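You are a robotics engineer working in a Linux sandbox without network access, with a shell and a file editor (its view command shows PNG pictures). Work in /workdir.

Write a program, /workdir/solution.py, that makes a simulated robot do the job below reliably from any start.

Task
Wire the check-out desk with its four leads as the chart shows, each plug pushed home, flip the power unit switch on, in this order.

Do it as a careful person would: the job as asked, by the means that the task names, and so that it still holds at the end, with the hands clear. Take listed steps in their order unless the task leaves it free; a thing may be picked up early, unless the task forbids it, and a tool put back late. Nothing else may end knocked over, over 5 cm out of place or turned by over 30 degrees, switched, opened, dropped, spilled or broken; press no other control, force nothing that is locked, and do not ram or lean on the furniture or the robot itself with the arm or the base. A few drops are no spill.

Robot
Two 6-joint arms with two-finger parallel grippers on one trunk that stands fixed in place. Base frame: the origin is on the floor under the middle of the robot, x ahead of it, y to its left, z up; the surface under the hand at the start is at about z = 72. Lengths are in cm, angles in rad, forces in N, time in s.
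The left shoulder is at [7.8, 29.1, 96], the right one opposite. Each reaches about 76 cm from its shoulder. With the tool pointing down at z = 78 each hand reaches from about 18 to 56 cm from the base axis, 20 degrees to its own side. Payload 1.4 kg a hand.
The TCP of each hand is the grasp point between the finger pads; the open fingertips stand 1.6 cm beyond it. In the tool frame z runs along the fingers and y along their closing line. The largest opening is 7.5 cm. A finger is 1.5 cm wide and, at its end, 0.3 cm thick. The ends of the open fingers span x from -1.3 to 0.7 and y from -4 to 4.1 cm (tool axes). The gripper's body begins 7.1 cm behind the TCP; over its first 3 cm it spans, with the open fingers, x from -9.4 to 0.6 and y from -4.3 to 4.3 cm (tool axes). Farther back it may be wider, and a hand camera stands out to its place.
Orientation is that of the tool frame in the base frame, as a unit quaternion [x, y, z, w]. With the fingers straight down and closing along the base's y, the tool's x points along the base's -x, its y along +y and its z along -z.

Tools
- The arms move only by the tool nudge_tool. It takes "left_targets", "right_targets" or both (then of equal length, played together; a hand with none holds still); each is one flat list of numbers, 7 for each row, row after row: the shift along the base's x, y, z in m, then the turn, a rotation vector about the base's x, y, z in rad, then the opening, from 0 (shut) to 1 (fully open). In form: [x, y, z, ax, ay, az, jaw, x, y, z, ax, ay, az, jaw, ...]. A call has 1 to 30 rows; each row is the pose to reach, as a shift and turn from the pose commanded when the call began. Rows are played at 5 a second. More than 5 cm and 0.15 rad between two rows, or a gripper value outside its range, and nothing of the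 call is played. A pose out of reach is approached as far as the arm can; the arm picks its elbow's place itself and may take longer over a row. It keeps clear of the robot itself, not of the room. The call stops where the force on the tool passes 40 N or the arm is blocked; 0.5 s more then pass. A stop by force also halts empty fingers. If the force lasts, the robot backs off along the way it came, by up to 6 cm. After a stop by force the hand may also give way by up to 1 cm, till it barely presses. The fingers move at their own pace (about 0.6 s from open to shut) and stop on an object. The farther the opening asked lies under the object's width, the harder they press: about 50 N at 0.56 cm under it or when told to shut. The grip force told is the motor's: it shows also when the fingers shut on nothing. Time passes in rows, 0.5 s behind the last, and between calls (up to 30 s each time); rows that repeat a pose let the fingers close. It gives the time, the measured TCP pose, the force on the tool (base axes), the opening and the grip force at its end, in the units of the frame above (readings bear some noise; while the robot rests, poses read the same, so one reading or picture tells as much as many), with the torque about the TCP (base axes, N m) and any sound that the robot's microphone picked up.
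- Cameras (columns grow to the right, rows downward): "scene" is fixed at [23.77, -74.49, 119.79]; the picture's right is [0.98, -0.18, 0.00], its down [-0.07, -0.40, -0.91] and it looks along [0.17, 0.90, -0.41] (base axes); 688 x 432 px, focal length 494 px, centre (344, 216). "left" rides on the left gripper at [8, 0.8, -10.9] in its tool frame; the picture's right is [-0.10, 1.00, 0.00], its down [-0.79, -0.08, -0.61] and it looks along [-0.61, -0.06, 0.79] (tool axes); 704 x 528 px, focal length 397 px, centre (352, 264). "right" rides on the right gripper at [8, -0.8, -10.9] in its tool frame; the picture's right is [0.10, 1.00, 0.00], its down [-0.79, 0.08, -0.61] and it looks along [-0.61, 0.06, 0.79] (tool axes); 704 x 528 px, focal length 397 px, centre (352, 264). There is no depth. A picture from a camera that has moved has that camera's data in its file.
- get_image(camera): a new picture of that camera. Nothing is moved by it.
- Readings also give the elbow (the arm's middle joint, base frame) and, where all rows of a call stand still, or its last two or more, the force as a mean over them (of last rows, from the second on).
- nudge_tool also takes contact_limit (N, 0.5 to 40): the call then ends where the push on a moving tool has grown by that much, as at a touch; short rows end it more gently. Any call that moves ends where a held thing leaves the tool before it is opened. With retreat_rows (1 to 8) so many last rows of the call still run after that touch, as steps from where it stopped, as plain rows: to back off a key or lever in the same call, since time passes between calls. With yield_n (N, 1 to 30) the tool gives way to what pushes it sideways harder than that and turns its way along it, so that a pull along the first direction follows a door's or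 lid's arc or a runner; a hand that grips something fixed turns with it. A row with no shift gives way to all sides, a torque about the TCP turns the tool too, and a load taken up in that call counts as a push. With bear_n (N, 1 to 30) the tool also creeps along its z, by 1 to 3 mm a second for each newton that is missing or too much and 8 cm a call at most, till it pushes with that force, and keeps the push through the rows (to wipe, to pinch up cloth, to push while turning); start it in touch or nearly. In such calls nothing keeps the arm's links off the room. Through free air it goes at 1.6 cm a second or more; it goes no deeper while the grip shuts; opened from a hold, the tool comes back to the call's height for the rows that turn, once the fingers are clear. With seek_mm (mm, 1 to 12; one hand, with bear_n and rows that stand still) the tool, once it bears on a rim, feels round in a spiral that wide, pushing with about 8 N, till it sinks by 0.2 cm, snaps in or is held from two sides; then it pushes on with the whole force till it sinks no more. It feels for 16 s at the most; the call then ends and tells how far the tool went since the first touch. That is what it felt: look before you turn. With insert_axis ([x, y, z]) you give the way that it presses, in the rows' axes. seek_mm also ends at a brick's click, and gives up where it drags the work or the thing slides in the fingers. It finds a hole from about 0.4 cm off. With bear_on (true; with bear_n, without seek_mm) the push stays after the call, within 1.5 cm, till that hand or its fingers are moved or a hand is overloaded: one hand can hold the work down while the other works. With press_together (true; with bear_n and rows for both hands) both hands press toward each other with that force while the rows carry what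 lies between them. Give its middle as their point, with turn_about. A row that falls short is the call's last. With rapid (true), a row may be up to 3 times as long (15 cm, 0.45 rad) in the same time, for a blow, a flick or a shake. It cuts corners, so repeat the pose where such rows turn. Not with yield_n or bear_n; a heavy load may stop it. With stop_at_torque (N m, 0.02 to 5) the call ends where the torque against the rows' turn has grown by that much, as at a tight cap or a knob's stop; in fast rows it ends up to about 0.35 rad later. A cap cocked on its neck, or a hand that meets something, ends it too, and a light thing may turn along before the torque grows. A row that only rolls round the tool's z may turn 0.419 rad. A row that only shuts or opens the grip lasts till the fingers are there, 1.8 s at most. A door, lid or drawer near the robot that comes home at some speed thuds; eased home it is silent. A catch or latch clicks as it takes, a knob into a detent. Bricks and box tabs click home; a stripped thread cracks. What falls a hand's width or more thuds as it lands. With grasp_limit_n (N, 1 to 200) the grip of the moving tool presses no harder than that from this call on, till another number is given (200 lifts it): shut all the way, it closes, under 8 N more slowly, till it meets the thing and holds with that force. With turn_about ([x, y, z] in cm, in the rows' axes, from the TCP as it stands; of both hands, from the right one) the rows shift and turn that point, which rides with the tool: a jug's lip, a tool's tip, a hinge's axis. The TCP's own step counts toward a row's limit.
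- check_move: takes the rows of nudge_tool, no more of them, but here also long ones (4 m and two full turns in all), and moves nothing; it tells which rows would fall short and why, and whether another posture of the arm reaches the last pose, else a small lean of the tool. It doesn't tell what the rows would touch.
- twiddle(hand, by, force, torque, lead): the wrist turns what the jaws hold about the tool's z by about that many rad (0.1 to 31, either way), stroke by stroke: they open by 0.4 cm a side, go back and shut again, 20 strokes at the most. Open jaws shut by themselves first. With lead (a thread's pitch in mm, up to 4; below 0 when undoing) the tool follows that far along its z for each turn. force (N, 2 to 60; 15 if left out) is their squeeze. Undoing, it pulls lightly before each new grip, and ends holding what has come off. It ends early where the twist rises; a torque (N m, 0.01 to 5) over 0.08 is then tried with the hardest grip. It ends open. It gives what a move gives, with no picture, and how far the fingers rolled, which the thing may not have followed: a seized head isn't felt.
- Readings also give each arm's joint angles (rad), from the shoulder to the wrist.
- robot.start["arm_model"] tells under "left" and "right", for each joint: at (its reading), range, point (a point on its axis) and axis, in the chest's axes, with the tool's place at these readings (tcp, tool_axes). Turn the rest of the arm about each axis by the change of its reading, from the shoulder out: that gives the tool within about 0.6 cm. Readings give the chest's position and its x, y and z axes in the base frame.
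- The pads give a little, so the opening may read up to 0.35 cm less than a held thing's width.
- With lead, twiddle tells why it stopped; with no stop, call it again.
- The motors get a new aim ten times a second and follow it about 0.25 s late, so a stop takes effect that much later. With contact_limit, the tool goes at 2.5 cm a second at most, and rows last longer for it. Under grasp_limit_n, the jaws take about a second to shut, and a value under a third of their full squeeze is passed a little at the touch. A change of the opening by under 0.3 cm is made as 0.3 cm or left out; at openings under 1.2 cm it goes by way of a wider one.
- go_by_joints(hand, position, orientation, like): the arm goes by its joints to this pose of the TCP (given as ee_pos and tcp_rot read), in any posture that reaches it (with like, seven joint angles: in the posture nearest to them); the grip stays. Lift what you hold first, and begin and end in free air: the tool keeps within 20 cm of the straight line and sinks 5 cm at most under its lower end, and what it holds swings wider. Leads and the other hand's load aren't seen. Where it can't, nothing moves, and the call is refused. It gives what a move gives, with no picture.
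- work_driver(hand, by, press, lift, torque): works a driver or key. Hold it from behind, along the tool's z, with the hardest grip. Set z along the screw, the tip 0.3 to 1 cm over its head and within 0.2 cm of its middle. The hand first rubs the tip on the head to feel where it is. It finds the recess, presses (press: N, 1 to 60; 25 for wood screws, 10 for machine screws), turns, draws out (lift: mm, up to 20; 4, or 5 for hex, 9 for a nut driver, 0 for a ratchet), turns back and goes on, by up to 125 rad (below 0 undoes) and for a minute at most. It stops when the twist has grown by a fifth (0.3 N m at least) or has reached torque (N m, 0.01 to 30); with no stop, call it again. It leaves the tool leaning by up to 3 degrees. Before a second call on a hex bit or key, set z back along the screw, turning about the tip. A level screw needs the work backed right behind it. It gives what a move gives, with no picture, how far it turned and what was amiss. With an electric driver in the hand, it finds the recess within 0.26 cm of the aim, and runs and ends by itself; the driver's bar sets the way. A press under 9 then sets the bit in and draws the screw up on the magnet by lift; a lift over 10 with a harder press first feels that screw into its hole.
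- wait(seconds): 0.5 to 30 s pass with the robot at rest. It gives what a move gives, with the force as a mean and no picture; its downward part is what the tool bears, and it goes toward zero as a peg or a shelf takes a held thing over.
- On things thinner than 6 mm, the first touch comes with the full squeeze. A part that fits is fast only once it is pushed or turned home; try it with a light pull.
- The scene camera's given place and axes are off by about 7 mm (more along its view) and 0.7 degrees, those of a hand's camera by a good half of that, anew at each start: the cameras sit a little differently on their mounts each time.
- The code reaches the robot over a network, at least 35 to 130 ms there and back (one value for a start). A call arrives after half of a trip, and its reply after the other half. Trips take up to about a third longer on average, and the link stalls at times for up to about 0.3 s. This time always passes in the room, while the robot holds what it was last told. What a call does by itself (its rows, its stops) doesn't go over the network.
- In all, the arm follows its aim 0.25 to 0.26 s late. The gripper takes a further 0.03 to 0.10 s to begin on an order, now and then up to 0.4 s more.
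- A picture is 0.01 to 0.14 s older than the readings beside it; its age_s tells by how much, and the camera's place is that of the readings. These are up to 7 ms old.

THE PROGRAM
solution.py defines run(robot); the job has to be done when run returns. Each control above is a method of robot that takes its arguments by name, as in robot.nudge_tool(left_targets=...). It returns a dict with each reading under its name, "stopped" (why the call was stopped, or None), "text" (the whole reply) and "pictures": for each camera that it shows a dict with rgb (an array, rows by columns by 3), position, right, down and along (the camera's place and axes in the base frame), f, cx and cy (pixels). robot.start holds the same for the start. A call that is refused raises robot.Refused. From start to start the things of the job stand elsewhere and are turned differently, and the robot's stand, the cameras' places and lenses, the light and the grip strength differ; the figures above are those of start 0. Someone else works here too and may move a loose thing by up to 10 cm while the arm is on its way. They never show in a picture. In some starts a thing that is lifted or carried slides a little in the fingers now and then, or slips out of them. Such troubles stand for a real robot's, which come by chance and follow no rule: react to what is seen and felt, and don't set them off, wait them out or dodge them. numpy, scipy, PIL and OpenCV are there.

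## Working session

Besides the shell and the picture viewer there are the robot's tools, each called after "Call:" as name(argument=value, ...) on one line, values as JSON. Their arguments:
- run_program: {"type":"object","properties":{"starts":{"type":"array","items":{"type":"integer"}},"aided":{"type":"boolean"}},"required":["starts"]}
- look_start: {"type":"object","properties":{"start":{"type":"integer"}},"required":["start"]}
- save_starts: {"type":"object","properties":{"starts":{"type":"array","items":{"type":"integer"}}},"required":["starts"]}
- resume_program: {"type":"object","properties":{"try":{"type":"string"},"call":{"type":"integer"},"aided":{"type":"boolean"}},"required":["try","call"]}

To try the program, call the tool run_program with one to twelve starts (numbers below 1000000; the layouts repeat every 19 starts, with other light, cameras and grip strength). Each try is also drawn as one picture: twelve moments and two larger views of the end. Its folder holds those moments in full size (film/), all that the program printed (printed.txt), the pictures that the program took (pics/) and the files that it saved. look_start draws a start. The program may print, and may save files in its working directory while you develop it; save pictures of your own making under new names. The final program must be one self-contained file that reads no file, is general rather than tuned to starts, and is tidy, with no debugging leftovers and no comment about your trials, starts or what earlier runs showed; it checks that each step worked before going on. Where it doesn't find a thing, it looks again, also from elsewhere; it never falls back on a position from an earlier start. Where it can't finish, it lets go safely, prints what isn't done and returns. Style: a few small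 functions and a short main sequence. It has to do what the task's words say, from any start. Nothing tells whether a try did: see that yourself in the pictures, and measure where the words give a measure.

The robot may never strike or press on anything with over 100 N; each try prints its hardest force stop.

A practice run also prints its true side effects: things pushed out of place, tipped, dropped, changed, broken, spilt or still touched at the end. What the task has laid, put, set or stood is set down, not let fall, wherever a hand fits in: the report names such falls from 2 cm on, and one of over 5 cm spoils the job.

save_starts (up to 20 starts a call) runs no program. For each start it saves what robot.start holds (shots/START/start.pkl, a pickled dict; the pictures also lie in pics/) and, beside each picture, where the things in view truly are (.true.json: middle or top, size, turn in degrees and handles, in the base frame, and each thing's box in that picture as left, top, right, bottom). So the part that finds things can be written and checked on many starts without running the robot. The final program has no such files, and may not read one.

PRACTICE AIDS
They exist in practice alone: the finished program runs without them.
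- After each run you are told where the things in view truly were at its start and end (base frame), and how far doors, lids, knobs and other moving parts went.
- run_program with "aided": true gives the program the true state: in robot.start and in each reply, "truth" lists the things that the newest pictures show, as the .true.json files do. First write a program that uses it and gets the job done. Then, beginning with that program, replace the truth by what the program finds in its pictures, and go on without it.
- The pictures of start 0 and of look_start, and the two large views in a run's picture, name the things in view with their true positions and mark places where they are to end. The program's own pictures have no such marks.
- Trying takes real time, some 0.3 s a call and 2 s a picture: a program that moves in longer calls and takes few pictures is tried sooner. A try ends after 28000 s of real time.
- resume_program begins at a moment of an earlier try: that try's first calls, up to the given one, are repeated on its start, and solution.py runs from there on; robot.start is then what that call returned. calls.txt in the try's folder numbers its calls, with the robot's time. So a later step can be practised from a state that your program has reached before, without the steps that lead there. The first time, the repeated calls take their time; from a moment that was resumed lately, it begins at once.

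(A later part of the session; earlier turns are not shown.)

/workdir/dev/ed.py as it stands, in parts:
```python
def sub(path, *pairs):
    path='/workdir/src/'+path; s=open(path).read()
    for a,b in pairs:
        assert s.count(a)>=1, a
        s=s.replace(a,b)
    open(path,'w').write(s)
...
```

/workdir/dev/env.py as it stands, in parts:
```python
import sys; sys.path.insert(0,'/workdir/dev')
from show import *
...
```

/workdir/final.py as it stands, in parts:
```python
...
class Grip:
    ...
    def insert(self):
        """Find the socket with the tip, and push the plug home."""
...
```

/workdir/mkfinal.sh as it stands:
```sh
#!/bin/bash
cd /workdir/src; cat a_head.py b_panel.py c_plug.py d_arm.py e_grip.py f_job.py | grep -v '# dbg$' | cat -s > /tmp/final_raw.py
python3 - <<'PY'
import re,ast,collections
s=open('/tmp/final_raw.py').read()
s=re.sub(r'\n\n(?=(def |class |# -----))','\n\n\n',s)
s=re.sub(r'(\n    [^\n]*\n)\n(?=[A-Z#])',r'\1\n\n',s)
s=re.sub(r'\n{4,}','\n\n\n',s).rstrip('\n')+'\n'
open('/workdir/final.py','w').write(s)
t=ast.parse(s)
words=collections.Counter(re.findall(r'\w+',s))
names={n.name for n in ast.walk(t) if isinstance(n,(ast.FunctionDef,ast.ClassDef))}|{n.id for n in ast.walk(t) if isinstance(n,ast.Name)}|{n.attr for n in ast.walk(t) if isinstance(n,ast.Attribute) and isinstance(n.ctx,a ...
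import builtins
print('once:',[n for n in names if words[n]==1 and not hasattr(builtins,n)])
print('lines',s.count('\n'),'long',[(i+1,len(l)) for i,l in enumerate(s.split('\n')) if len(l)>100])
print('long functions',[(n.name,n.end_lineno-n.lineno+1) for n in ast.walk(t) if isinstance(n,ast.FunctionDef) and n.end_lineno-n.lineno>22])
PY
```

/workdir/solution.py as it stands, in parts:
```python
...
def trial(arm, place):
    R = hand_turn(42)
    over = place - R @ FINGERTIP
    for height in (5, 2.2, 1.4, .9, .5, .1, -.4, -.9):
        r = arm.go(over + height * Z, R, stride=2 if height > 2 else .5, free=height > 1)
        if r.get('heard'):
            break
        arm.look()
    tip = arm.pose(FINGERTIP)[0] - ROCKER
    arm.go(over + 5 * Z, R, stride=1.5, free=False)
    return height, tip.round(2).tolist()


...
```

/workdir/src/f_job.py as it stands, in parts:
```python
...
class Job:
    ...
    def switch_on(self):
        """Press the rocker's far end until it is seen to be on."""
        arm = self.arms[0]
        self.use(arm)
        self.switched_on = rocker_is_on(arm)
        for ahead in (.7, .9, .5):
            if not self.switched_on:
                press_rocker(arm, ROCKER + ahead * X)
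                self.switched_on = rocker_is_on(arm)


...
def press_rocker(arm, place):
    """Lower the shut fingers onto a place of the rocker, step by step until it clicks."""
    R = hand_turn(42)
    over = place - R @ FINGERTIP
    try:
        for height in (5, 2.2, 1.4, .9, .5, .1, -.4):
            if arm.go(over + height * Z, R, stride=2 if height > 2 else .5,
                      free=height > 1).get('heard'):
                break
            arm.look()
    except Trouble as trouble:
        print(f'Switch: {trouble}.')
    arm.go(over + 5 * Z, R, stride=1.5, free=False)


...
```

Call:
run_program(starts=[19,32,1906,20,1915], aided=false)

```text
start 19: the program ran to its end; ended at 44 s after 40 calls; force stops 0; side effects: none; picture: runs/019_start19/film.png
truly, at the start (base frame, cm): grey lead middle [27.1, -11.0, 72.2]; grey plug middle [37.8, 7.6, 72.6], turned -83.0 degrees; grey plug middle [42.1, -26.1, 72.6], turned -83.0 degrees; blue lead middle [35.5, 21.9, 72.3]; blue plug middle [42.9, 32.1, 72.6], turned -83.0 degrees; blue plug middle [45.1, 13.7, 72.6], turned -83.0 degrees; yellow lead middle [30.4, -14.8, 72.3]; yellow plug middle [35.5, -3.3, 72.7], turned -70.0 degrees; yellow plug middle [41.7, -20.3, 72.7], turned -70.0 degrees; black lead middle [27.4, 31.6, 72.2]; black plug middle [44.1, 45.3, 72.6], turned -104.0 degrees; black plug middle [36.0, 11.8, 72.6], turned -104.0 degrees; power unit switch middle [53.5, -27.5, 78.3], turned to -14.0 degrees (shut -14.0, open 14.0)
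truly, at the end (base frame, cm): grey lead middle [27.1, -11.0, 72.2]; grey plug middle [37.8, 7.6, 72.6], turned -83.0 degrees; grey plug middle [42.1, -26.1, 72.6], turned -83.0 degrees; blue lead middle [35.5, 21.9, 72.3]; blue plug middle [45.1, 13.7, 72.6], turned -83.0 degrees; yellow lead middle [30.4, -14.8, 72.3]; yellow plug middle [35.5, -3.3, 72.7], turned -70.0 degrees; yellow plug middle [41.7, -20.3, 72.7], turned -70.0 degrees; black lead middle [27.4, 31.6, 72.2]; black plug middle [44.1, 45.3, 72.6], turned -104.0 degrees; black plug middle [36.0, 11.8, 72.6], turned -104.0 degrees; power unit switch middle [53.5, -27.5, 78.3], turned to 14.0 degrees (shut -14.0, open 14.0); return carton middle [21.7, -51.5, 73.8], turned -90.0 degrees
truly, parts that move: power unit switch turns from -14 (shut) to 14 (open) degrees: -14 at the start, -14 to 14 on the way, 14 at the end
0.05 True 0.1 [0.22, -0.04, 0.46]

start 32: the program ran to its end; ended at 45 s after 40 calls; force stops 0; side effects: none; picture: runs/019_start32/film.png
truly, at the start (base frame, cm): grey lead middle [21.6, -15.5, 72.2]; grey plug middle [34.2, 1.8, 72.6], turned -89.0 degrees; grey plug middle [35.1, -32.2, 72.6], turned -88.0 degrees; blue lead middle [19.5, 21.2, 72.6]; blue plug middle [25.1, 32.6, 72.6], turned -71.0 degrees; blue plug middle [30.1, 14.9, 72.6], turned -72.0 degrees; yellow lead middle [24.5, -13.6, 72.3]; yellow plug middle [30.1, -2.4, 72.7], turned -72.0 degrees; yellow plug middle [35.6, -19.5, 72.7], turned -72.0 degrees; black lead middle [21.4, 21.1, 72.2]; black plug middle [27.5, 42.1, 72.6], turned -64.0 degrees; black plug middle [39.5, 9.8, 72.6], turned -71.0 degrees; power unit switch middle [48.5, -27.5, 78.3], turned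 to -14.0 degrees (shut -14.0, open 14.0)
truly, at the end (base frame, cm): grey lead middle [21.6, -15.5, 72.2]; grey plug middle [34.2, 1.8, 72.6], turned -89.0 degrees; grey plug middle [35.1, -32.2, 72.6], turned -88.0 degrees; blue lead middle [19.5, 21.2, 72.6]; blue plug middle [25.1, 32.6, 72.6], turned -71.0 degrees; blue plug middle [30.1, 14.9, 72.6], turned -72.0 degrees; yellow lead middle [24.5, -13.6, 72.3]; yellow plug middle [30.1, -2.4, 72.7], turned -72.0 degrees; yellow plug middle [35.6, -19.5, 72.7], turned -72.0 degrees; black lead middle [21.4, 21.1, 72.2]; black plug middle [27.5, 42.1, 72.6], turned -64.0 degrees; black plug middle [39.5, 9.8, 72.6], turned -71.0 degrees; power unit switch middle [48.5, -27.5, 78.3], turned to 14.0 degrees (shut -14.0, open 14.0); return carton middle [16.7, -51.5, 73.8], turned -90.0 degrees
truly, parts that move: power unit switch turns from -14 (shut) to 14 (open) degrees: -14 at the start, -14 to 14 on the way, 14 at the end
0.05 True 0.1 [0.41, 0.08, 0.37]

start 1906: the program ran to its end; ended at 46 s after 40 calls; force stops 0; side effects: none; picture: runs/019_start1906/film.png
truly, at the start (base frame, cm): grey lead middle [25.9, -17.5, 72.2]; grey plug middle [39.4, -0.9, 72.6], turned -92.0 degrees; grey plug middle [38.4, -34.9, 72.6], turned -92.0 degrees; blue lead middle [24.9, 27.0, 72.3]; blue plug middle [37.2, 29.6, 72.6], turned -126.0 degrees; blue plug middle [26.4, 14.6, 72.6], turned -125.0 degrees; yellow lead middle [27.7, -20.0, 72.3]; yellow plug middle [36.1, -10.7, 72.7], turned -88.0 degrees; yellow plug middle [36.7, -28.7, 72.7], turned -88.0 degrees; black lead middle [14.5, 24.4, 70.7]; black plug middle [25.5, 42.8, 72.7], turned -84.0 degrees; black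 plug middle [28.9, 8.5, 72.6], turned -85.0 degrees; power unit switch middle [48.5, -32.5, 78.3], turned to -14.0 degrees (shut -14.0, open 14.0)
truly, at the end (base frame, cm): grey lead middle [25.9, -17.5, 72.2]; grey plug middle [39.4, -0.9, 72.6], turned -92.0 degrees; grey plug middle [38.4, -34.9, 72.6], turned -92.0 degrees; blue lead middle [24.9, 27.0, 72.3]; blue plug middle [37.2, 29.6, 72.6], turned -126.0 degrees; blue plug middle [26.4, 14.6, 72.6], turned -125.0 degrees; yellow lead middle [27.7, -20.0, 72.3]; yellow plug middle [36.1, -10.7, 72.7], turned -88.0 degrees; yellow plug middle [36.7, -28.7, 72.7], turned -88.0 degrees; black lead middle [14.5, 24.4, 70.7]; black plug middle [25.5, 42.8, 72.7], turned -84.0 degrees; black plug middle [28.9, 8.5, 72.6], turned -85.0 degrees; power unit switch middle [48.5, -32.5, 78.3], turned to 14.0 degrees (shut -14.0, open 14.0); return carton middle [16.7, -56.5, 73.8], turned -90.0 degrees
truly, parts that move: power unit switch turns from -14 (shut) to 14 (open) degrees: -14 at the start, -14 to 14 on the way, 14 at the end
0.05 True 0.1 [0.34, -0.15, 0.47]

start 20: the program ran to its end; ended at 45 s after 40 calls; force stops 0; side effects: none; picture: runs/019_start20/film.png
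truly, at the start (base frame, cm): grey lead middle [21.4, -10.6, 72.2]; grey plug middle [32.9, 7.4, 72.6], turned -85.0 degrees; grey plug middle [35.8, -26.5, 72.6], turned -85.0 degrees; blue lead middle [30.0, 36.0, 72.3]; blue plug middle [38.6, 45.1, 72.6], turned -91.0 degrees; blue plug middle [38.4, 26.6, 72.6], turned -91.0 degrees; yellow lead middle [25.6, -13.2, 72.3]; yellow plug middle [31.3, -2.1, 72.7], turned -73.0 degrees; yellow plug middle [36.7, -19.2, 72.7], turned -73.0 degrees; black lead middle [17.6, 28.0, 72.2]; black plug middle [33.2, 13.1, 72.6], turned -81.0 degrees; power unit switch middle [48.5, -22.5, 78.3], turned to -14.0 degrees (shut -14.0, open 14.0)
truly, at the end (base frame, cm): grey lead middle [21.4, -10.6, 72.2]; grey plug middle [32.9, 7.4, 72.6], turned -85.0 degrees; grey plug middle [35.8, -26.5, 72.6], turned -85.0 degrees; blue lead middle [30.0, 36.0, 72.3]; blue plug middle [38.6, 45.1, 72.6], turned -91.0 degrees; blue plug middle [38.4, 26.6, 72.6], turned -91.0 degrees; yellow lead middle [25.6, -13.2, 72.3]; yellow plug middle [31.3, -2.1, 72.7], turned -73.0 degrees; yellow plug middle [36.7, -19.2, 72.7], turned -73.0 degrees; black lead middle [17.6, 28.0, 72.2]; black plug middle [27.6, 47.1, 72.6], turned -81.0 degrees; black plug middle [33.2, 13.1, 72.6], turned -81.0 degrees; power unit switch middle [48.5, -22.5, 78.3], turned to 14.0 degrees (shut -14.0, open 14.0); return carton middle [16.7, -46.5, 73.8], turned -90.0 degrees
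truly, parts that move: power unit switch turns from -14 (shut) to 14 (open) degrees: -14 at the start, -14 to 14 on the way, 14 at the end
0.05 True 0.1 [0.32, 0.0, 0.47]

start 1915: the program ran to its end; ended at 46 s after 40 calls; force stops 0; side effects: none; picture: runs/019_start1915/film.png
truly, at the start (base frame, cm): grey lead middle [18.4, -18.4, 72.2]; grey plug middle [28.1, 0.7, 72.6], turned -80.0 degrees; grey plug middle [34.2, -32.8, 72.6], turned -80.0 degrees; blue lead middle [24.7, 28.2, 72.3]; blue plug middle [37.1, 30.5, 72.6], turned -127.0 degrees; blue plug middle [26.0, 15.6, 72.6], turned -129.0 degrees; yellow lead middle [23.5, -21.1, 72.3]; yellow plug middle [30.4, -10.7, 72.7], turned -79.0 degrees; yellow plug middle [33.7, -28.4, 72.7], turned -79.0 degrees; black lead middle [27.2, 26.2, 72.3]; black plug middle [40.3, 43.2, 72.6], turned -91.0 degrees; black plug middle [39.9, 8.7, 72.6], turned -91.0 degrees; power unit switch middle [48.5, -32.5, 78.3], turned to -14.0 degrees (shut -14.0, open 14.0)
truly, at the end (base frame, cm): grey lead middle [18.4, -18.4, 72.2]; grey plug middle [28.1, 0.7, 72.6], turned -80.0 degrees; grey plug middle [34.2, -32.8, 72.6], turned -80.0 degrees; blue lead middle [24.7, 28.2, 72.3]; blue plug middle [37.1, 30.5, 72.6], turned -127.0 degrees; blue plug middle [26.0, 15.6, 72.6], turned -129.0 degrees; yellow lead middle [23.5, -21.1, 72.3]; yellow plug middle [30.4, -10.7, 72.7], turned -79.0 degrees; black lead middle [27.2, 26.2, 72.3]; black plug middle [40.3, 43.2, 72.6], turned -91.0 degrees; black plug middle [39.9, 8.7, 72.6], turned -91.0 degrees; power unit switch middle [48.5, -32.5, 78.3], turned to 14.0 degrees (shut -14.0, open 14.0); return carton middle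 [16.7, -56.5, 73.8], turned -90.0 degrees
truly, parts that move: power unit switch turns from -14 (shut) to 14 (open) degrees: -14 at the start, -14 to 14 on the way, 14 at the end
0.05 True 0.1 [0.47, -0.12, 0.47]
```

```bash
cd /workdir && python3 - <<'EOF'
import sys
sys.path.insert(0,'/workdir/dev')
from ed import sub
sub('f_job.py',("for ahead in (.7, .9, .5):","for ahead in (.25, .05, .45, .25):"),
("(5, 2.2, 1.4, .9, .5, .1, -.4):","(5, 2.2, 1.4, .9, .5, .1, -.4, -.9):"),
("Press the rocker's far end until","Press the rocker's far half until"))
EOF
./mkfinal.sh && cp final.py solution.py && cp -r src src_020 && diff final_017.py solution.py
```

```text
once: ['run']
lines 1388 long []
long functions []
1307c1307
<         """Press the rocker's far end until it is seen to be on."""
---
>         """Press the rocker's far half until it is seen to be on."""
1311c1311
<         for ahead in (.7, .9, .5):
---
>         for ahead in (.25, .05, .45, .25):
1335c1335
<         for height in (5, 2.2, 1.4, .9, .5, .1, -.4):
---
>         for height in (5, 2.2, 1.4, .9, .5, .1, -.4, -.9):
```

Call:
run_program(starts=[3807,3808,3809,3810,3811,3814,3816,3803,3806,3812,3813,3815], aided=false)

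```text
start 3807: the program ran to its end; ended at 845 s after 791 calls; force stops 0; side effects: none; picture: runs/020_start3807/film.png
truly, at the start (base frame, cm): grey lead middle [25.1, -10.5, 72.2]; grey plug middle [40.9, 4.0, 72.6], turned -100.0 degrees; grey plug middle [34.9, -29.5, 72.6], turned -100.0 degrees; blue lead middle [23.9, 21.2, 72.3]; blue plug middle [28.8, 32.8, 72.6], turned -70.0 degrees; blue plug middle [35.0, 15.4, 72.6], turned -70.0 degrees; yellow lead middle [28.5, -8.4, 72.3]; yellow plug middle [38.0, -0.3, 72.7], turned -96.0 degrees; yellow plug middle [36.2, -18.2, 72.7], turned -96.0 degrees; black lead middle [23.9, 30.7, 72.2]; black plug middle [41.0, 43.9, 72.6], turned -105.0 degrees; black plug middle [32.0, 10.6, 72.6], turned -105.0 degrees; power unit switch middle [53.5, -27.5, 78.3], turned to -14.0 degrees (shut -14.0, open 14.0)
truly, at the end (base frame, cm): grey lead middle [34.5, 28.4, 72.9]; grey plug middle [47.8, 44.5, 75.0], turned -90.0 degrees; grey plug middle [47.8, 12.8, 74.9], turned -90.0 degrees; blue lead middle [38.8, 25.1, 73.4]; blue plug middle [47.8, 31.8, 74.9], turned -90.0 degrees; blue plug middle [47.8, 18.4, 75.0], turned -90.0 degrees; yellow lead middle [38.8, -4.3, 73.4]; yellow plug middle [48.0, 1.6, 75.0], turned -90.0 degrees; yellow plug middle [48.0, -10.2, 75.0], turned -90.0 degrees; black lead middle [34.8, -9.5, 72.9]; black plug middle [47.9, 7.2, 75.0], turned -90.0 degrees; black plug middle [47.9, -27.5, 75.0], turned -90.0 degrees; power unit switch middle [53.5, -27.5, 78.3], turned to 14.0 degrees (shut -14.0, open 14.0); return carton middle [21.7, -51.5, 73.8], turned -90.0 degrees
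truly, parts that move: power unit switch turns from -14 (shut) to 14 (open) degrees: -14 at the start, -14 to 14 on the way, 14 at the end
Wired and switched on.

start 3808: the program ran to its end; ended at 758 s after 697 calls; force stops 0; side effects: none; picture: runs/020_start3808/film.png
truly, at the start (base frame, cm): grey lead middle [27.0, -14.6, 72.2]; grey plug middle [39.0, 3.2, 72.6], turned -87.0 degrees; grey plug middle [41.0, -30.8, 72.6], turned -87.0 degrees; blue lead middle [29.6, 25.9, 72.3]; blue plug middle [36.9, 36.1, 72.6], turned -83.0 degrees; blue plug middle [39.2, 17.7, 72.6], turned -83.0 degrees; yellow lead middle [32.4, -14.9, 72.3]; yellow plug middle [38.2, -3.8, 72.7], turned -74.0 degrees; yellow plug middle [43.4, -21.1, 72.7], turned -73.0 degrees; black lead middle [28.3, 25.2, 72.2]; black plug middle [40.4, 43.1, 72.6], turned -87.0 degrees; black plug middle [42.3, 8.7, 72.6], turned -87.0 degrees; power unit switch middle [53.5, -27.5, 78.3], turned to -14.0 degrees (shut -14.0, open 14.0)
truly, at the end (base frame, cm): grey lead middle [34.6, 28.0, 72.9]; grey plug middle [47.8, 12.8, 74.9], turned -90.0 degrees; blue lead middle [38.8, 25.1, 73.4]; blue plug middle [47.8, 18.4, 74.9], turned -90.0 degrees; yellow lead middle [38.8, -4.3, 73.4]; yellow plug middle [48.1, 1.6, 75.0], turned -90.0 degrees; yellow plug middle [48.0, -10.2, 75.0], turned -90.0 degrees; black lead middle [35.0, -9.1, 72.9]; black plug middle [47.9, 7.2, 75.0], turned -90.0 degrees; black plug middle [47.9, -27.5, 75.0], turned -90.0 degrees; power unit switch middle [53.5, -27.5, 78.3], turned to 14.0 degrees (shut -14.0, open 14.0); return carton middle [21.7, -51.5, 73.8], turned -90.0 degrees
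truly, parts that move: power unit switch turns from -14 (shut) to 14 (open) degrees: -14 at the start, -14 to 14 on the way, 14 at the end
Wired and switched on.

start 3809: the program ran to its end; ended at 774 s after 734 calls; force stops 0; side effects: none; picture: runs/020_start3809/film.png
truly, at the start (base frame, cm): grey lead middle [28.1, -12.3, 72.2]; grey plug middle [44.1, 1.9, 72.6], turned -101.0 degrees; grey plug middle [37.6, -31.4, 72.6], turned -101.0 degrees; blue lead middle [34.6, 27.2, 72.3]; blue plug middle [43.3, 36.2, 72.6], turned -91.0 degrees; blue plug middle [42.8, 17.7, 72.6], turned -91.0 degrees; yellow lead middle [28.3, -14.5, 72.3]; yellow plug middle [37.6, -6.2, 72.7], turned -94.0 degrees; yellow plug middle [36.3, -24.1, 72.7], turned -94.0 degrees; black lead middle [28.3, 31.6, 72.2]; black plug middle [41.9, 48.5, 72.6], turned -92.0 degrees; black plug middle [40.8, 14.0, 72.6], turned -92.0 degrees; power unit switch middle [53.5, -27.5, 78.3], turned to -14.0 degrees (shut -14.0, open 14.0)
truly, at the end (base frame, cm): grey lead middle [34.6, 28.0, 72.9]; grey plug middle [47.8, 44.5, 75.0], turned -90.0 degrees; grey plug middle [47.8, 12.8, 74.9], turned -90.0 degrees; blue lead middle [38.8, 25.1, 73.4]; blue plug middle [47.8, 31.8, 75.0], turned -90.0 degrees; blue plug middle [47.8, 18.4, 75.0], turned -90.0 degrees; yellow lead middle [38.8, -4.3, 73.4]; yellow plug middle [48.0, 1.6, 75.0], turned -90.0 degrees; yellow plug middle [48.0, -10.2, 75.0], turned -90.0 degrees; black lead middle [34.9, -9.1, 72.9]; black plug middle [47.9, 7.2, 75.0], turned -90.0 degrees; black plug middle [47.9, -27.5, 75.0], turned -90.0 degrees; power unit switch middle [53.5, -27.5, 78.3], turned to 14.0 degrees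 (shut -14.0, open 14.0); return carton middle [21.7, -51.5, 73.8], turned -90.0 degrees
truly, parts that move: power unit switch turns from -14 (shut) to 14 (open) degrees: -14 at the start, -14 to 14 on the way, 14 at the end
Wired and switched on.

start 3810: the program ran to its end; ended at 880 s after 778 calls; force stops 0; side effects: none; picture: runs/020_start3810/film.png
truly, at the start (base frame, cm): grey lead middle [28.6, -12.3, 72.2]; grey plug middle [44.0, 2.6, 72.6], turned -99.0 degrees; grey plug middle [38.9, -31.0, 72.6], turned -99.0 degrees; blue lead middle [34.7, 29.5, 72.3]; blue plug middle [42.5, 39.3, 72.6], turned -86.0 degrees; blue plug middle [43.8, 20.8, 72.6], turned -86.0 degrees; yellow lead middle [34.1, -17.8, 72.3]; yellow plug middle [41.3, -7.6, 72.7], turned -81.0 degrees; yellow plug middle [44.1, -25.4, 72.7], turned -81.0 degrees; black lead middle [19.6, 23.4, 70.7]; black plug middle [31.4, 41.3, 72.6], turned -87.0 degrees; black plug middle [33.1, 6.8, 72.6], turned -87.0 degrees; power unit switch middle [53.5, -27.5, 78.3], turned to -14.0 degrees (shut -14.0, open 14.0)
truly, at the end (base frame, cm): grey lead middle [34.6, 27.9, 72.9]; grey plug middle [47.8, 44.5, 75.0], turned -90.0 degrees; grey plug middle [47.8, 12.8, 74.9], turned -90.0 degrees; blue lead middle [38.8, 25.1, 73.4]; blue plug middle [47.8, 31.8, 75.0], turned -90.0 degrees; blue plug middle [47.8, 18.4, 75.0], turned -90.0 degrees; yellow lead middle [38.8, -4.3, 73.4]; yellow plug middle [48.0, 1.6, 75.0], turned -90.0 degrees; yellow plug middle [48.0, -10.2, 75.0], turned -90.0 degrees; black lead middle [35.0, -8.9, 72.9]; black plug middle [47.9, 7.2, 75.0], turned -90.0 degrees; black plug middle [47.9, -27.5, 75.0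], turned -90.0 degrees; power unit switch middle [53.5, -27.5, 78.3], turned to 14.0 degrees (shut -14.0, open 14.0); return carton middle [21.7, -51.5, 73.8], turned -90.0 degrees
truly, parts that move: power unit switch turns from -14 (shut) to 14 (open) degrees: -14 at the start, -14 to 14 on the way, 14 at the end
Wired and switched on.

start 3811: the program ran to its end; ended at 850 s after 815 calls; force stops 0; side effects: none; picture: runs/020_start3811/film.png
truly, at the start (base frame, cm): grey lead middle [25.3, -13.4, 72.2]; grey plug middle [39.3, 2.8, 72.6], turned -93.0 degrees; grey plug middle [37.3, -31.1, 72.6], turned -93.0 degrees; blue lead middle [35.5, 32.7, 72.3]; blue plug middle [45.0, 40.8, 72.6], turned -97.0 degrees; blue plug middle [42.8, 22.4, 72.6], turned -97.0 degrees; yellow lead middle [33.9, -17.4, 72.3]; yellow plug middle [40.0, -6.4, 72.7], turned -75.0 degrees; yellow plug middle [44.7, -23.8, 72.7], turned -75.0 degrees; black lead middle [24.5, 33.0, 72.2]; black plug middle [42.2, 45.5, 72.6], turned -108.0 degrees; black plug middle [31.7, 12.6, 72.6], turned -108.0 degrees; power unit switch middle [53.5, -27.5, 78.3], turned to -14.0 degrees (shut -14.0, open 14.0)
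truly, at the end (base frame, cm): grey lead middle [34.5, 28.4, 72.9]; grey plug middle [47.8, 44.5, 75.0], turned -90.0 degrees; grey plug middle [47.8, 12.8, 74.9], turned -90.0 degrees; blue lead middle [38.8, 25.1, 73.4]; blue plug middle [47.9, 31.8, 75.0], turned -90.0 degrees; blue plug middle [47.8, 18.4, 74.9], turned -90.0 degrees; yellow lead middle [38.8, -4.3, 73.4]; yellow plug middle [48.0, 1.6, 75.0], turned -90.0 degrees; yellow plug middle [48.0, -10.2, 75.0], turned -90.0 degrees; black lead middle [34.8, -9.5, 72.9]; black plug middle [47.9, 7.2, 75.0], turned -90.0 degrees; black plug middle [47.9, -27.5, 74.9], turned -90.0 degrees; power unit switch middle [53.5, -27.5, 78.3], turned to 14.0 degrees (shut -14.0, open 14.0); return carton middle [21.7, -51.5, 73.8], turned -90.0 degrees
truly, parts that move: power unit switch turns from -14 (shut) to 14 (open) degrees: -14 at the start, -14 to 14 on the way, 14 at the end
Wired and switched on.

start 3814: the program ran to its end; ended at 774 s after 777 calls; force stops 0; side effects: none; picture: runs/020_start3814/film.png
truly, at the start (base frame, cm): grey lead middle [21.3, -13.9, 72.2]; grey plug middle [33.1, 4.0, 72.6], turned -86.0 degrees; grey plug middle [35.4, -30.0, 72.6], turned -86.0 degrees; blue lead middle [18.6, 23.0, 72.3]; blue plug middle [23.5, 34.6, 72.6], turned -70.0 degrees; blue plug middle [29.8, 17.2, 72.6], turned -70.0 degrees; yellow lead middle [27.0, -14.7, 72.3]; yellow plug middle [34.3, -4.6, 72.7], turned -82.0 degrees; yellow plug middle [36.9, -22.4, 72.7], turned -82.0 degrees; black lead middle [15.7, 21.6, 71.9]; black plug middle [24.3, 41.4, 72.6], turned -77.0 degrees; black plug middle [32.4, 7.8, 72.6], turned -76.0 degrees; power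 unit switch middle [48.5, -27.5, 78.3], turned to -14.0 degrees (shut -14.0, open 14.0)
truly, at the end (base frame, cm): grey lead middle [29.7, 27.9, 72.9]; grey plug middle [42.8, 44.5, 75.0], turned -90.0 degrees; grey plug middle [42.8, 12.8, 75.0], turned -90.0 degrees; blue lead middle [33.8, 25.1, 73.4]; blue plug middle [42.8, 31.8, 75.0], turned -90.0 degrees; blue plug middle [42.8, 18.4, 75.0], turned -90.0 degrees; yellow lead middle [33.8, -4.3, 73.4]; yellow plug middle [43.0, 1.6, 75.0], turned -90.0 degrees; yellow plug middle [43.0, -10.2, 75.0], turned -90.0 degrees; black lead middle [30.1, -8.7, 72.9]; black plug middle [42.9, 7.2, 75.0], turned -90.0 degrees; black plug middle [42.9, -27.5, 75.0], turned -90.0 degrees; power unit switch middle [48.5, -27.5, 78.3], turned to 14.0 degrees (shut -14.0, open 14.0); return carton middle [16.7, -51.5, 73.8], turned -90.0 degrees
truly, parts that move: power unit switch turns from -14 (shut) to 14 (open) degrees: -14 at the start, -14 to 14 on the way, 14 at the end
Wired and switched on.

start 3816: the program ran to its end; ended at 816 s after 769 calls; force stops 0; side effects: none; picture: runs/020_start3816/film.png
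truly, at the start (base frame, cm): grey lead middle [29.6, -14.2, 72.2]; grey plug middle [42.7, 2.7, 72.6], turned -91.0 degrees; grey plug middle [42.4, -31.3, 72.6], turned -91.0 degrees; blue lead middle [33.0, 31.5, 72.3]; blue plug middle [43.6, 38.2, 72.6], turned -105.0 degrees; blue plug middle [38.8, 20.4, 72.6], turned -105.0 degrees; yellow lead middle [33.6, -16.9, 72.3]; yellow plug middle [40.1, -6.2, 72.7], turned -77.0 degrees; yellow plug middle [44.1, -23.7, 72.7], turned -77.0 degrees; black lead middle [30.1, 28.7, 72.2]; black plug middle [43.4, 45.7, 72.6], turned -91.0 degrees; black plug middle [42.9, 11.2, 72.6], turned -91.0 degrees; power unit switch middle [53.5, -27.5, 78.3], turned to -14.0 degrees (shut -14.0, open 14.0)
truly, at the end (base frame, cm): grey lead middle [34.6, 28.0, 72.9]; grey plug middle [47.8, 44.5, 75.0], turned -90.0 degrees; grey plug middle [47.8, 12.8, 75.0], turned -90.0 degrees; blue lead middle [38.8, 25.1, 73.4]; blue plug middle [47.8, 31.8, 75.0], turned -90.0 degrees; blue plug middle [47.8, 18.4, 75.0], turned -90.0 degrees; yellow lead middle [38.8, -4.3, 73.3]; yellow plug middle [48.0, 1.6, 75.0], turned -90.0 degrees; yellow plug middle [48.0, -10.2, 75.0], turned -90.0 degrees; black lead middle [34.9, -9.1, 72.9]; black plug middle [47.9, 7.2, 75.0], turned -90.0 degrees; black plug middle [47.9, -27.5, 74.9], turned -90.0 degrees; power unit switch middle [53.5, -27.5, 78.3], turned to 14.0 degrees (shut -14.0, open 14.0); return carton middle [21.7, -51.5, 73.8], turned -90.0 degrees
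truly, parts that move: power unit switch turns from -14 (shut) to 14 (open) degrees: -14 at the start, -14 to 14 on the way, 14 at the end
Wired and switched on.

start 3803: the program ran to its end; ended at 1002 s after 930 calls; force stops 0; side effects: none; picture: runs/020_start3803/film.png
truly, at the start (base frame, cm): grey lead middle [31.0, -12.1, 72.3]; grey plug middle [43.5, 5.4, 72.6], turned -88.0 degrees; grey plug middle [44.5, -28.6, 72.6], turned -88.0 degrees; blue lead middle [22.8, 28.7, 72.4]; blue plug middle [33.3, 35.0, 72.6], turned -106.0 degrees; blue plug middle [29.0, 17.6, 72.6], turned -107.0 degrees; yellow lead middle [31.4, -13.9, 72.4]; yellow plug middle [33.9, -1.6, 72.8], turned -56.0 degrees; yellow plug middle [43.6, -16.8, 72.7], turned -57.0 degrees; black lead middle [25.3, 32.2, 72.3]; black plug middle [42.1, 45.3, 72.6], turned -102.0 degrees; black plug middle [33.3, 12.0, 72.6], turned -109.0 degrees; power unit switch middle [53.5, -27.5, 78.3], turned to -14.0 degrees (shut -14.0, open 14.0)
truly, at the end (base frame, cm): grey lead middle [37.3, 23.8, 72.9]; grey plug middle [47.8, 44.5, 75.0], turned -90.0 degrees; grey plug middle [47.8, 12.8, 75.0], turned -90.0 degrees; blue lead middle [39.5, 23.0, 73.9]; blue plug middle [47.8, 31.8, 75.0], turned -90.0 degrees; blue plug middle [47.8, 18.3, 75.0], turned -88.0 degrees; yellow lead middle [40.7, -0.8, 74.0]; yellow plug middle [48.0, 1.6, 75.0], turned -90.0 degrees; yellow plug middle [48.0, -10.2, 75.0], turned -91.0 degrees; black lead middle [40.6, -2.7, 73.6]; black plug middle [47.9, 7.2, 75.0], turned -90.0 degrees; black plug middle [47.9, -27.4, 75.0], turned -92.0 degrees; power unit switch middle [53.5, -27.5, 78.3], turned to 14.0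 degrees (shut -14.0, open 14.0); return carton middle [21.7, -51.5, 73.8], turned -90.0 degrees
truly, parts that move: power unit switch turns from -14 (shut) to 14 (open) degrees: -14 at the start, -14 to 14 on the way, 14 at the end
TERMINAL SCAN: the grey plug was hidden or hemmed in.
TERMINAL SCAN: the fingers have come down on something.
Wired and switched on.

start 3806: the program ran to its end; ended at 864 s after 789 calls; force stops 0; side effects: none; picture: runs/020_start3806/film.png
truly, at the start (base frame, cm): grey lead middle [25.9, -17.5, 72.2]; grey plug middle [39.4, -0.9, 72.6], turned -92.0 degrees; grey plug middle [38.4, -34.9, 72.6], turned -92.0 degrees; blue lead middle [24.9, 27.0, 72.3]; blue plug middle [37.2, 29.6, 72.6], turned -126.0 degrees; blue plug middle [26.4, 14.6, 72.6], turned -125.0 degrees; yellow lead middle [27.7, -20.0, 72.3]; yellow plug middle [36.1, -10.7, 72.7], turned -88.0 degrees; yellow plug middle [36.7, -28.7, 72.7], turned -88.0 degrees; black lead middle [14.5, 24.4, 70.7]; black plug middle [25.5, 42.8, 72.7], turned -84.0 degrees; black plug middle [28.9, 8.5, 72.6], turned -85.0 degrees; power unit switch middle [48.5, -32.5, 78.3], turned to -14.0 degrees (shut -14.0, open 14.0)
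truly, at the end (base frame, cm): grey lead middle [29.6, 22.9, 72.9]; grey plug middle [42.8, 39.5, 75.0], turned -90.0 degrees; grey plug middle [42.8, 7.8, 75.0], turned -90.0 degrees; blue lead middle [33.8, 20.1, 73.4]; blue plug middle [42.8, 26.8, 74.9], turned -90.0 degrees; blue plug middle [42.8, 13.4, 75.0], turned -90.0 degrees; yellow lead middle [33.8, -9.3, 73.3]; yellow plug middle [43.0, -3.4, 74.9], turned -91.0 degrees; yellow plug middle [43.0, -15.2, 75.0], turned -90.0 degrees; black lead middle [30.1, -13.5, 72.9]; black plug middle [42.9, 2.2, 75.0], turned -90.0 degrees; black plug middle [42.9, -32.5, 75.0], turned -90.0 degrees; power unit switch middle [48.5, -32.5, 78.3], turned to 14.0 degrees (shut -14.0, open 14.0); return carton middle [16.7, -56.5, 73.8], turned -90.0 degrees
truly, parts that move: power unit switch turns from -14 (shut) to 14 (open) degrees: -14 at the start, -14 to 14 on the way, 14 at the end
Wired and switched on.

start 3812: the program ran to its end; ended at 701 s after 667 calls; force stops 0; side effects: none; picture: runs/020_start3812/film.png
truly, at the start (base frame, cm): grey lead middle [29.3, -14.5, 72.3]; grey plug middle [43.1, -0.1, 72.7], turned -101.0 degrees; grey plug middle [41.5, -32.7, 72.6], turned -97.0 degrees; blue lead middle [32.7, 18.7, 72.3]; blue plug middle [37.7, 30.3, 72.6], turned -71.0 degrees; blue plug middle [43.8, 12.8, 72.6], turned -71.0 degrees; yellow lead middle [30.6, -10.8, 72.3]; yellow plug middle [42.0, -6.7, 72.7], turned -120.0 degrees; yellow plug middle [34.3, -23.4, 72.7], turned -122.0 degrees; black lead middle [25.5, 15.8, 72.2]; black plug middle [30.6, 37.3, 72.6], turned -66.0 degrees; black plug middle [43.5, 5.6, 72.6], turned -61.0 degrees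; power unit switch middle [53.5, -32.5, 78.3], turned to -14.0 degrees (shut -14.0, open 14.0)
truly, at the end (base frame, cm): grey lead middle [34.7, 22.9, 73.0]; grey plug middle [47.9, 39.5, 75.0], turned -90.0 degrees; grey plug middle [47.8, 7.8, 75.0], turned -90.0 degrees; blue lead middle [38.8, 20.1, 73.4]; blue plug middle [47.8, 26.8, 75.0], turned -90.0 degrees; blue plug middle [47.8, 13.4, 75.0], turned -90.0 degrees; yellow lead middle [38.8, -9.3, 73.4]; yellow plug middle [48.0, -3.4, 75.0], turned -90.0 degrees; yellow plug middle [48.0, -15.2, 75.0], turned -90.0 degrees; black lead middle [35.0, -13.9, 72.9]; black plug middle [47.9, 2.2, 74.9], turned -90.0 degrees; black plug middle [47.9, -32.5, 75.0], turned -90.0 degrees; power unit switch middle [53.5, -32.5, 78.3], turned to 14.0 degrees (shut -14.0, open 14.0); return carton middle [21.7, -56.5, 73.8], turned -90.0 degrees
truly, parts that move: power unit switch turns from -14 (shut) to 14 (open) degrees: -14 at the start, -14 to 14 on the way, 14 at the end
Wired and switched on.

start 3813: the program ran to its end; ended at 859 s after 913 calls; force stops 0; side effects: none; picture: runs/020_start3813/film.png
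truly, at the start (base frame, cm): grey lead middle [21.6, -15.5, 72.2]; grey plug middle [34.2, 1.8, 72.6], turned -89.0 degrees; grey plug middle [35.1, -32.2, 72.6], turned -88.0 degrees; blue lead middle [19.5, 21.2, 72.6]; blue plug middle [25.1, 32.6, 72.6], turned -71.0 degrees; blue plug middle [30.1, 14.9, 72.6], turned -72.0 degrees; yellow lead middle [24.5, -13.6, 72.3]; yellow plug middle [30.1, -2.4, 72.7], turned -72.0 degrees; yellow plug middle [35.6, -19.5, 72.7], turned -72.0 degrees; black lead middle [21.4, 21.1, 72.2]; black plug middle [39.5, 9.8, 72.6], turned -71.0 degrees; power unit switch middle [48.5, -27.5, 78.3], turned to -14.0 degrees (shut -14.0, open 14.0)
truly, at the end (base frame, cm): grey lead middle [29.6, 28.3, 72.9]; grey plug middle [42.8, 12.8, 74.9], turned -90.0 degrees; blue plug middle [42.8, 31.8, 75.0], turned -90.0 degrees; blue plug middle [42.8, 18.4, 75.0], turned -90.0 degrees; yellow lead middle [33.8, -4.3, 73.4]; yellow plug middle [43.0, 1.6, 75.0], turned -90.0 degrees; yellow plug middle [43.0, -10.2, 75.0], turned -90.0 degrees; black lead middle [29.8, -9.5, 73.0]; black plug middle [42.9, 7.2, 75.0], turned -90.0 degrees; black plug middle [42.9, -27.5, 75.0], turned -90.0 degrees; power unit switch middle [48.5, -27.5, 78.3], turned to 14.0 degrees (shut -14.0, open 14.0); return carton middle [16.7, -51.5, 73.8], turned -90.0 degrees
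truly, parts that move: power unit switch turns from -14 (shut) to 14 (open) degrees: -14 at the start, -14 to 14 on the way, 14 at the end
Wired and switched on.

start 3815: the program ran to its end; ended at 861 s after 825 calls; force stops 0; side effects: none; picture: runs/020_start3815/film.png
truly, at the start (base frame, cm): grey lead middle [18.4, -18.4, 72.2]; grey plug middle [28.1, 0.7, 72.6], turned -80.0 degrees; grey plug middle [34.2, -32.8, 72.6], turned -80.0 degrees; blue lead middle [24.7, 28.2, 72.3]; blue plug middle [37.1, 30.5, 72.6], turned -127.0 degrees; blue plug middle [26.0, 15.6, 72.6], turned -129.0 degrees; yellow lead middle [23.5, -21.1, 72.3]; yellow plug middle [30.4, -10.7, 72.7], turned -79.0 degrees; yellow plug middle [33.7, -28.4, 72.7], turned -79.0 degrees; black lead middle [27.2, 26.2, 72.3]; black plug middle [40.3, 43.2, 72.6], turned -91.0 degrees; black plug middle [39.9, 8.7, 72.6], turned -91.0 degrees; power unit switch middle [48.5, -32.5, 78.3], turned to -14.0 degrees (shut -14.0, open 14.0)
truly, at the end (base frame, cm): grey lead middle [29.6, 22.9, 72.9]; grey plug middle [42.8, 39.5, 75.0], turned -90.0 degrees; grey plug middle [42.8, 7.8, 75.0], turned -90.0 degrees; blue lead middle [34.5, 17.8, 74.2]; blue plug middle [42.8, 26.8, 75.0], turned -90.0 degrees; blue plug middle [42.8, 13.4, 75.0], turned -89.0 degrees; yellow lead middle [33.9, -9.3, 73.3]; yellow plug middle [43.0, -3.4, 75.0], turned -90.0 degrees; yellow plug middle [43.0, -15.2, 75.0], turned -90.0 degrees; black lead middle [35.3, -8.0, 74.0]; black plug middle [42.9, 2.2, 74.9], turned -90.0 degrees; black plug middle [42.9, -32.5, 75.0], turned -91.0 degrees; power unit switch middle [48.5, -32.5, 78.3], turned to 14.0 degrees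 (shut -14.0, open 14.0); return carton middle [16.7, -56.5, 73.8], turned -90.0 degrees
truly, parts that move: power unit switch turns from -14 (shut) to 14 (open) degrees: -14 at the start, -14 to 14 on the way, 14 at the end
PRINTER USB: the blue plug sits badly in the fingers.
Wired and switched on.
```

```bash
cd /workdir && cmp solution.py runs/020_start3815/solution.py && python3 - <<'EOF'
import glob,json,re,numpy as np,cv2
num=lambda f:int(re.findall(r'(\d+)_',f.split('/')[-1])[0])
for d in sorted(glob.glob('runs/020_start*')):
    fs=sorted(glob.glob(d+'/pics/*_right.json'),key=num)[-30:]
    pos=np.array([json.load(open(f))['position'] for f in fs])
    looks=[i for i,p in enumerate(pos) if np.linalg.norm(p-pos[-1])<1.2]
    print(d,'rocker steps',np.diff(looks)-1)
rows=[]
for s in (3808,3813,3803):
    fs=sorted(glob.glob(f'runs/020_start{s}/pics/*.png'),key=num)
    last_left=max(i for i,f in enumerate(fs) if 'left' in f)
    L=[f for f in fs if 'left' in f][-6:]
    pos=[json.load(open(f[:-3]+'json'))['position'][1] for f in L]
    k=int(np.argmax(pos)); ims=[]
    for f in (L[k],L[k+1],L[k+3],fs[-1]):
        im=cv2.resize(cv2.imread(f)[0:340,130:570],None,fx=.75,fy=.75); cv2.putText(im,f'{s} '+f.split('/')[-1],(5,20),0,.5,(0,255,0),2); ims.append(im)
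    rows.append(np.hstack(ims))
cv2.imwrite('view/a.png',np.vstack(rows))
EOF
```

```text
runs/020_start3803 rocker steps [5]
runs/020_start3806 rocker steps [6]
runs/020_start3807 rocker steps [5]
runs/020_start3808 rocker steps [5]
runs/020_start3809 rocker steps [5]
runs/020_start3810 rocker steps [5]
runs/020_start3811 rocker steps [5]
runs/020_start3812 rocker steps [5]
runs/020_start3813 rocker steps [8]
runs/020_start3814 rocker steps [4]
runs/020_start3815 rocker steps [5]
runs/020_start3816 rocker steps [5]
```

View /workdir/view/a.png

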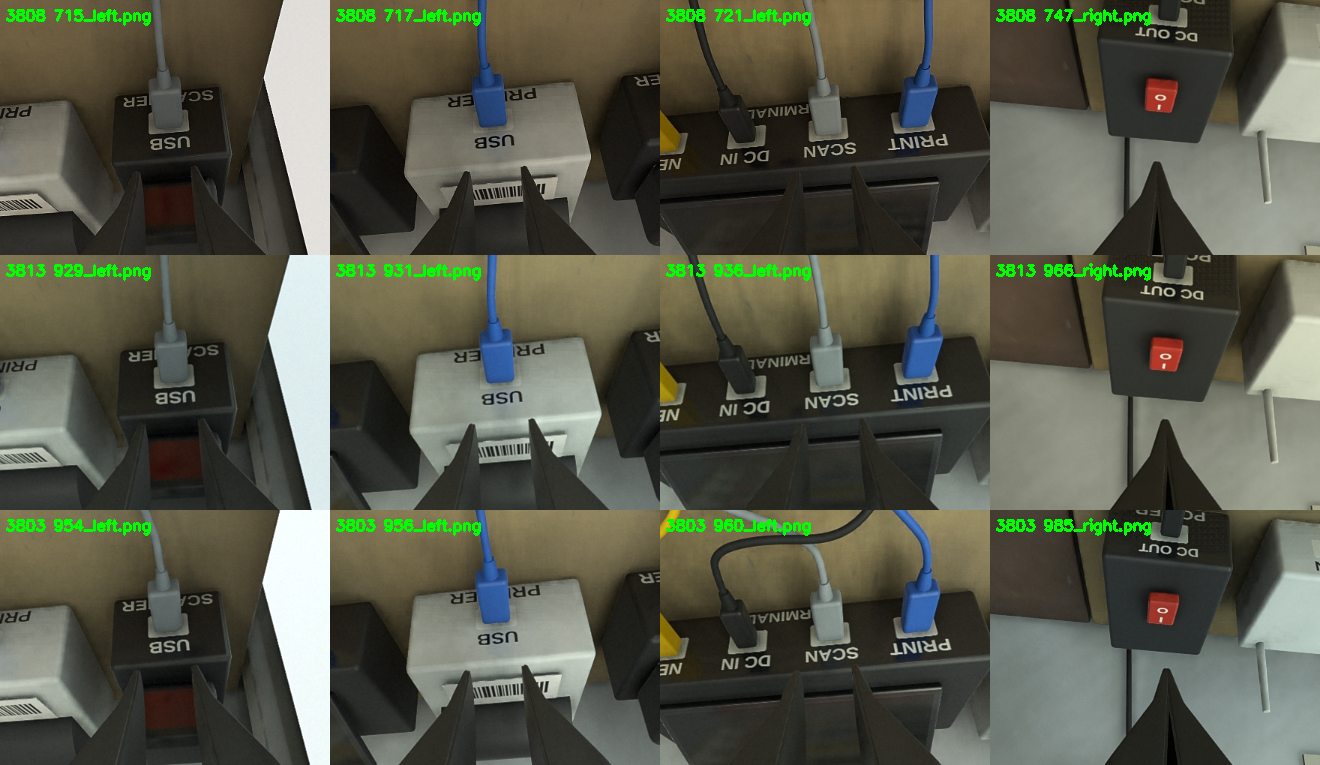

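View /workdir/runs/020_start3803/film.png

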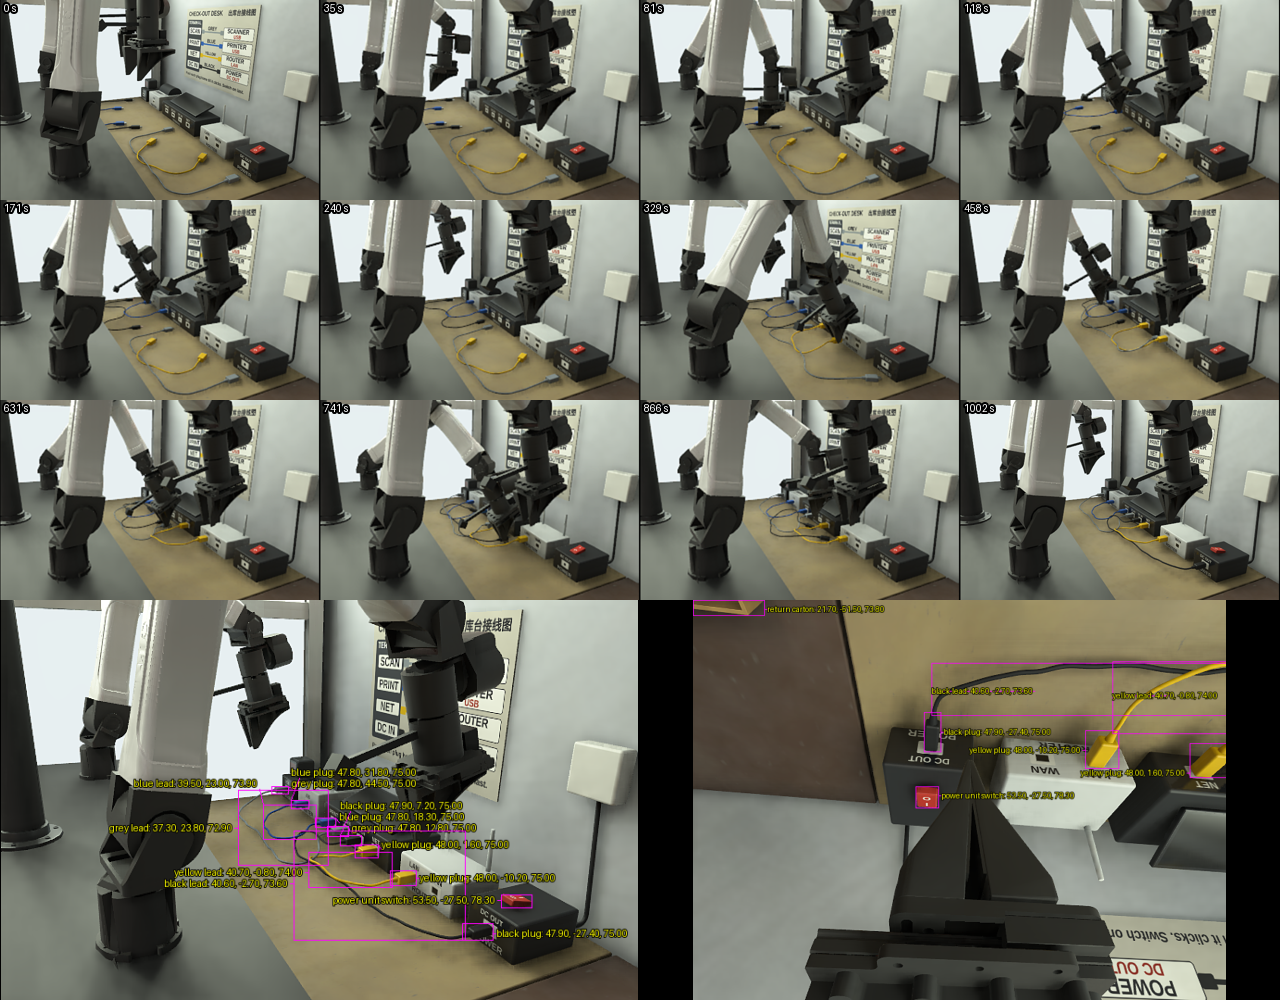

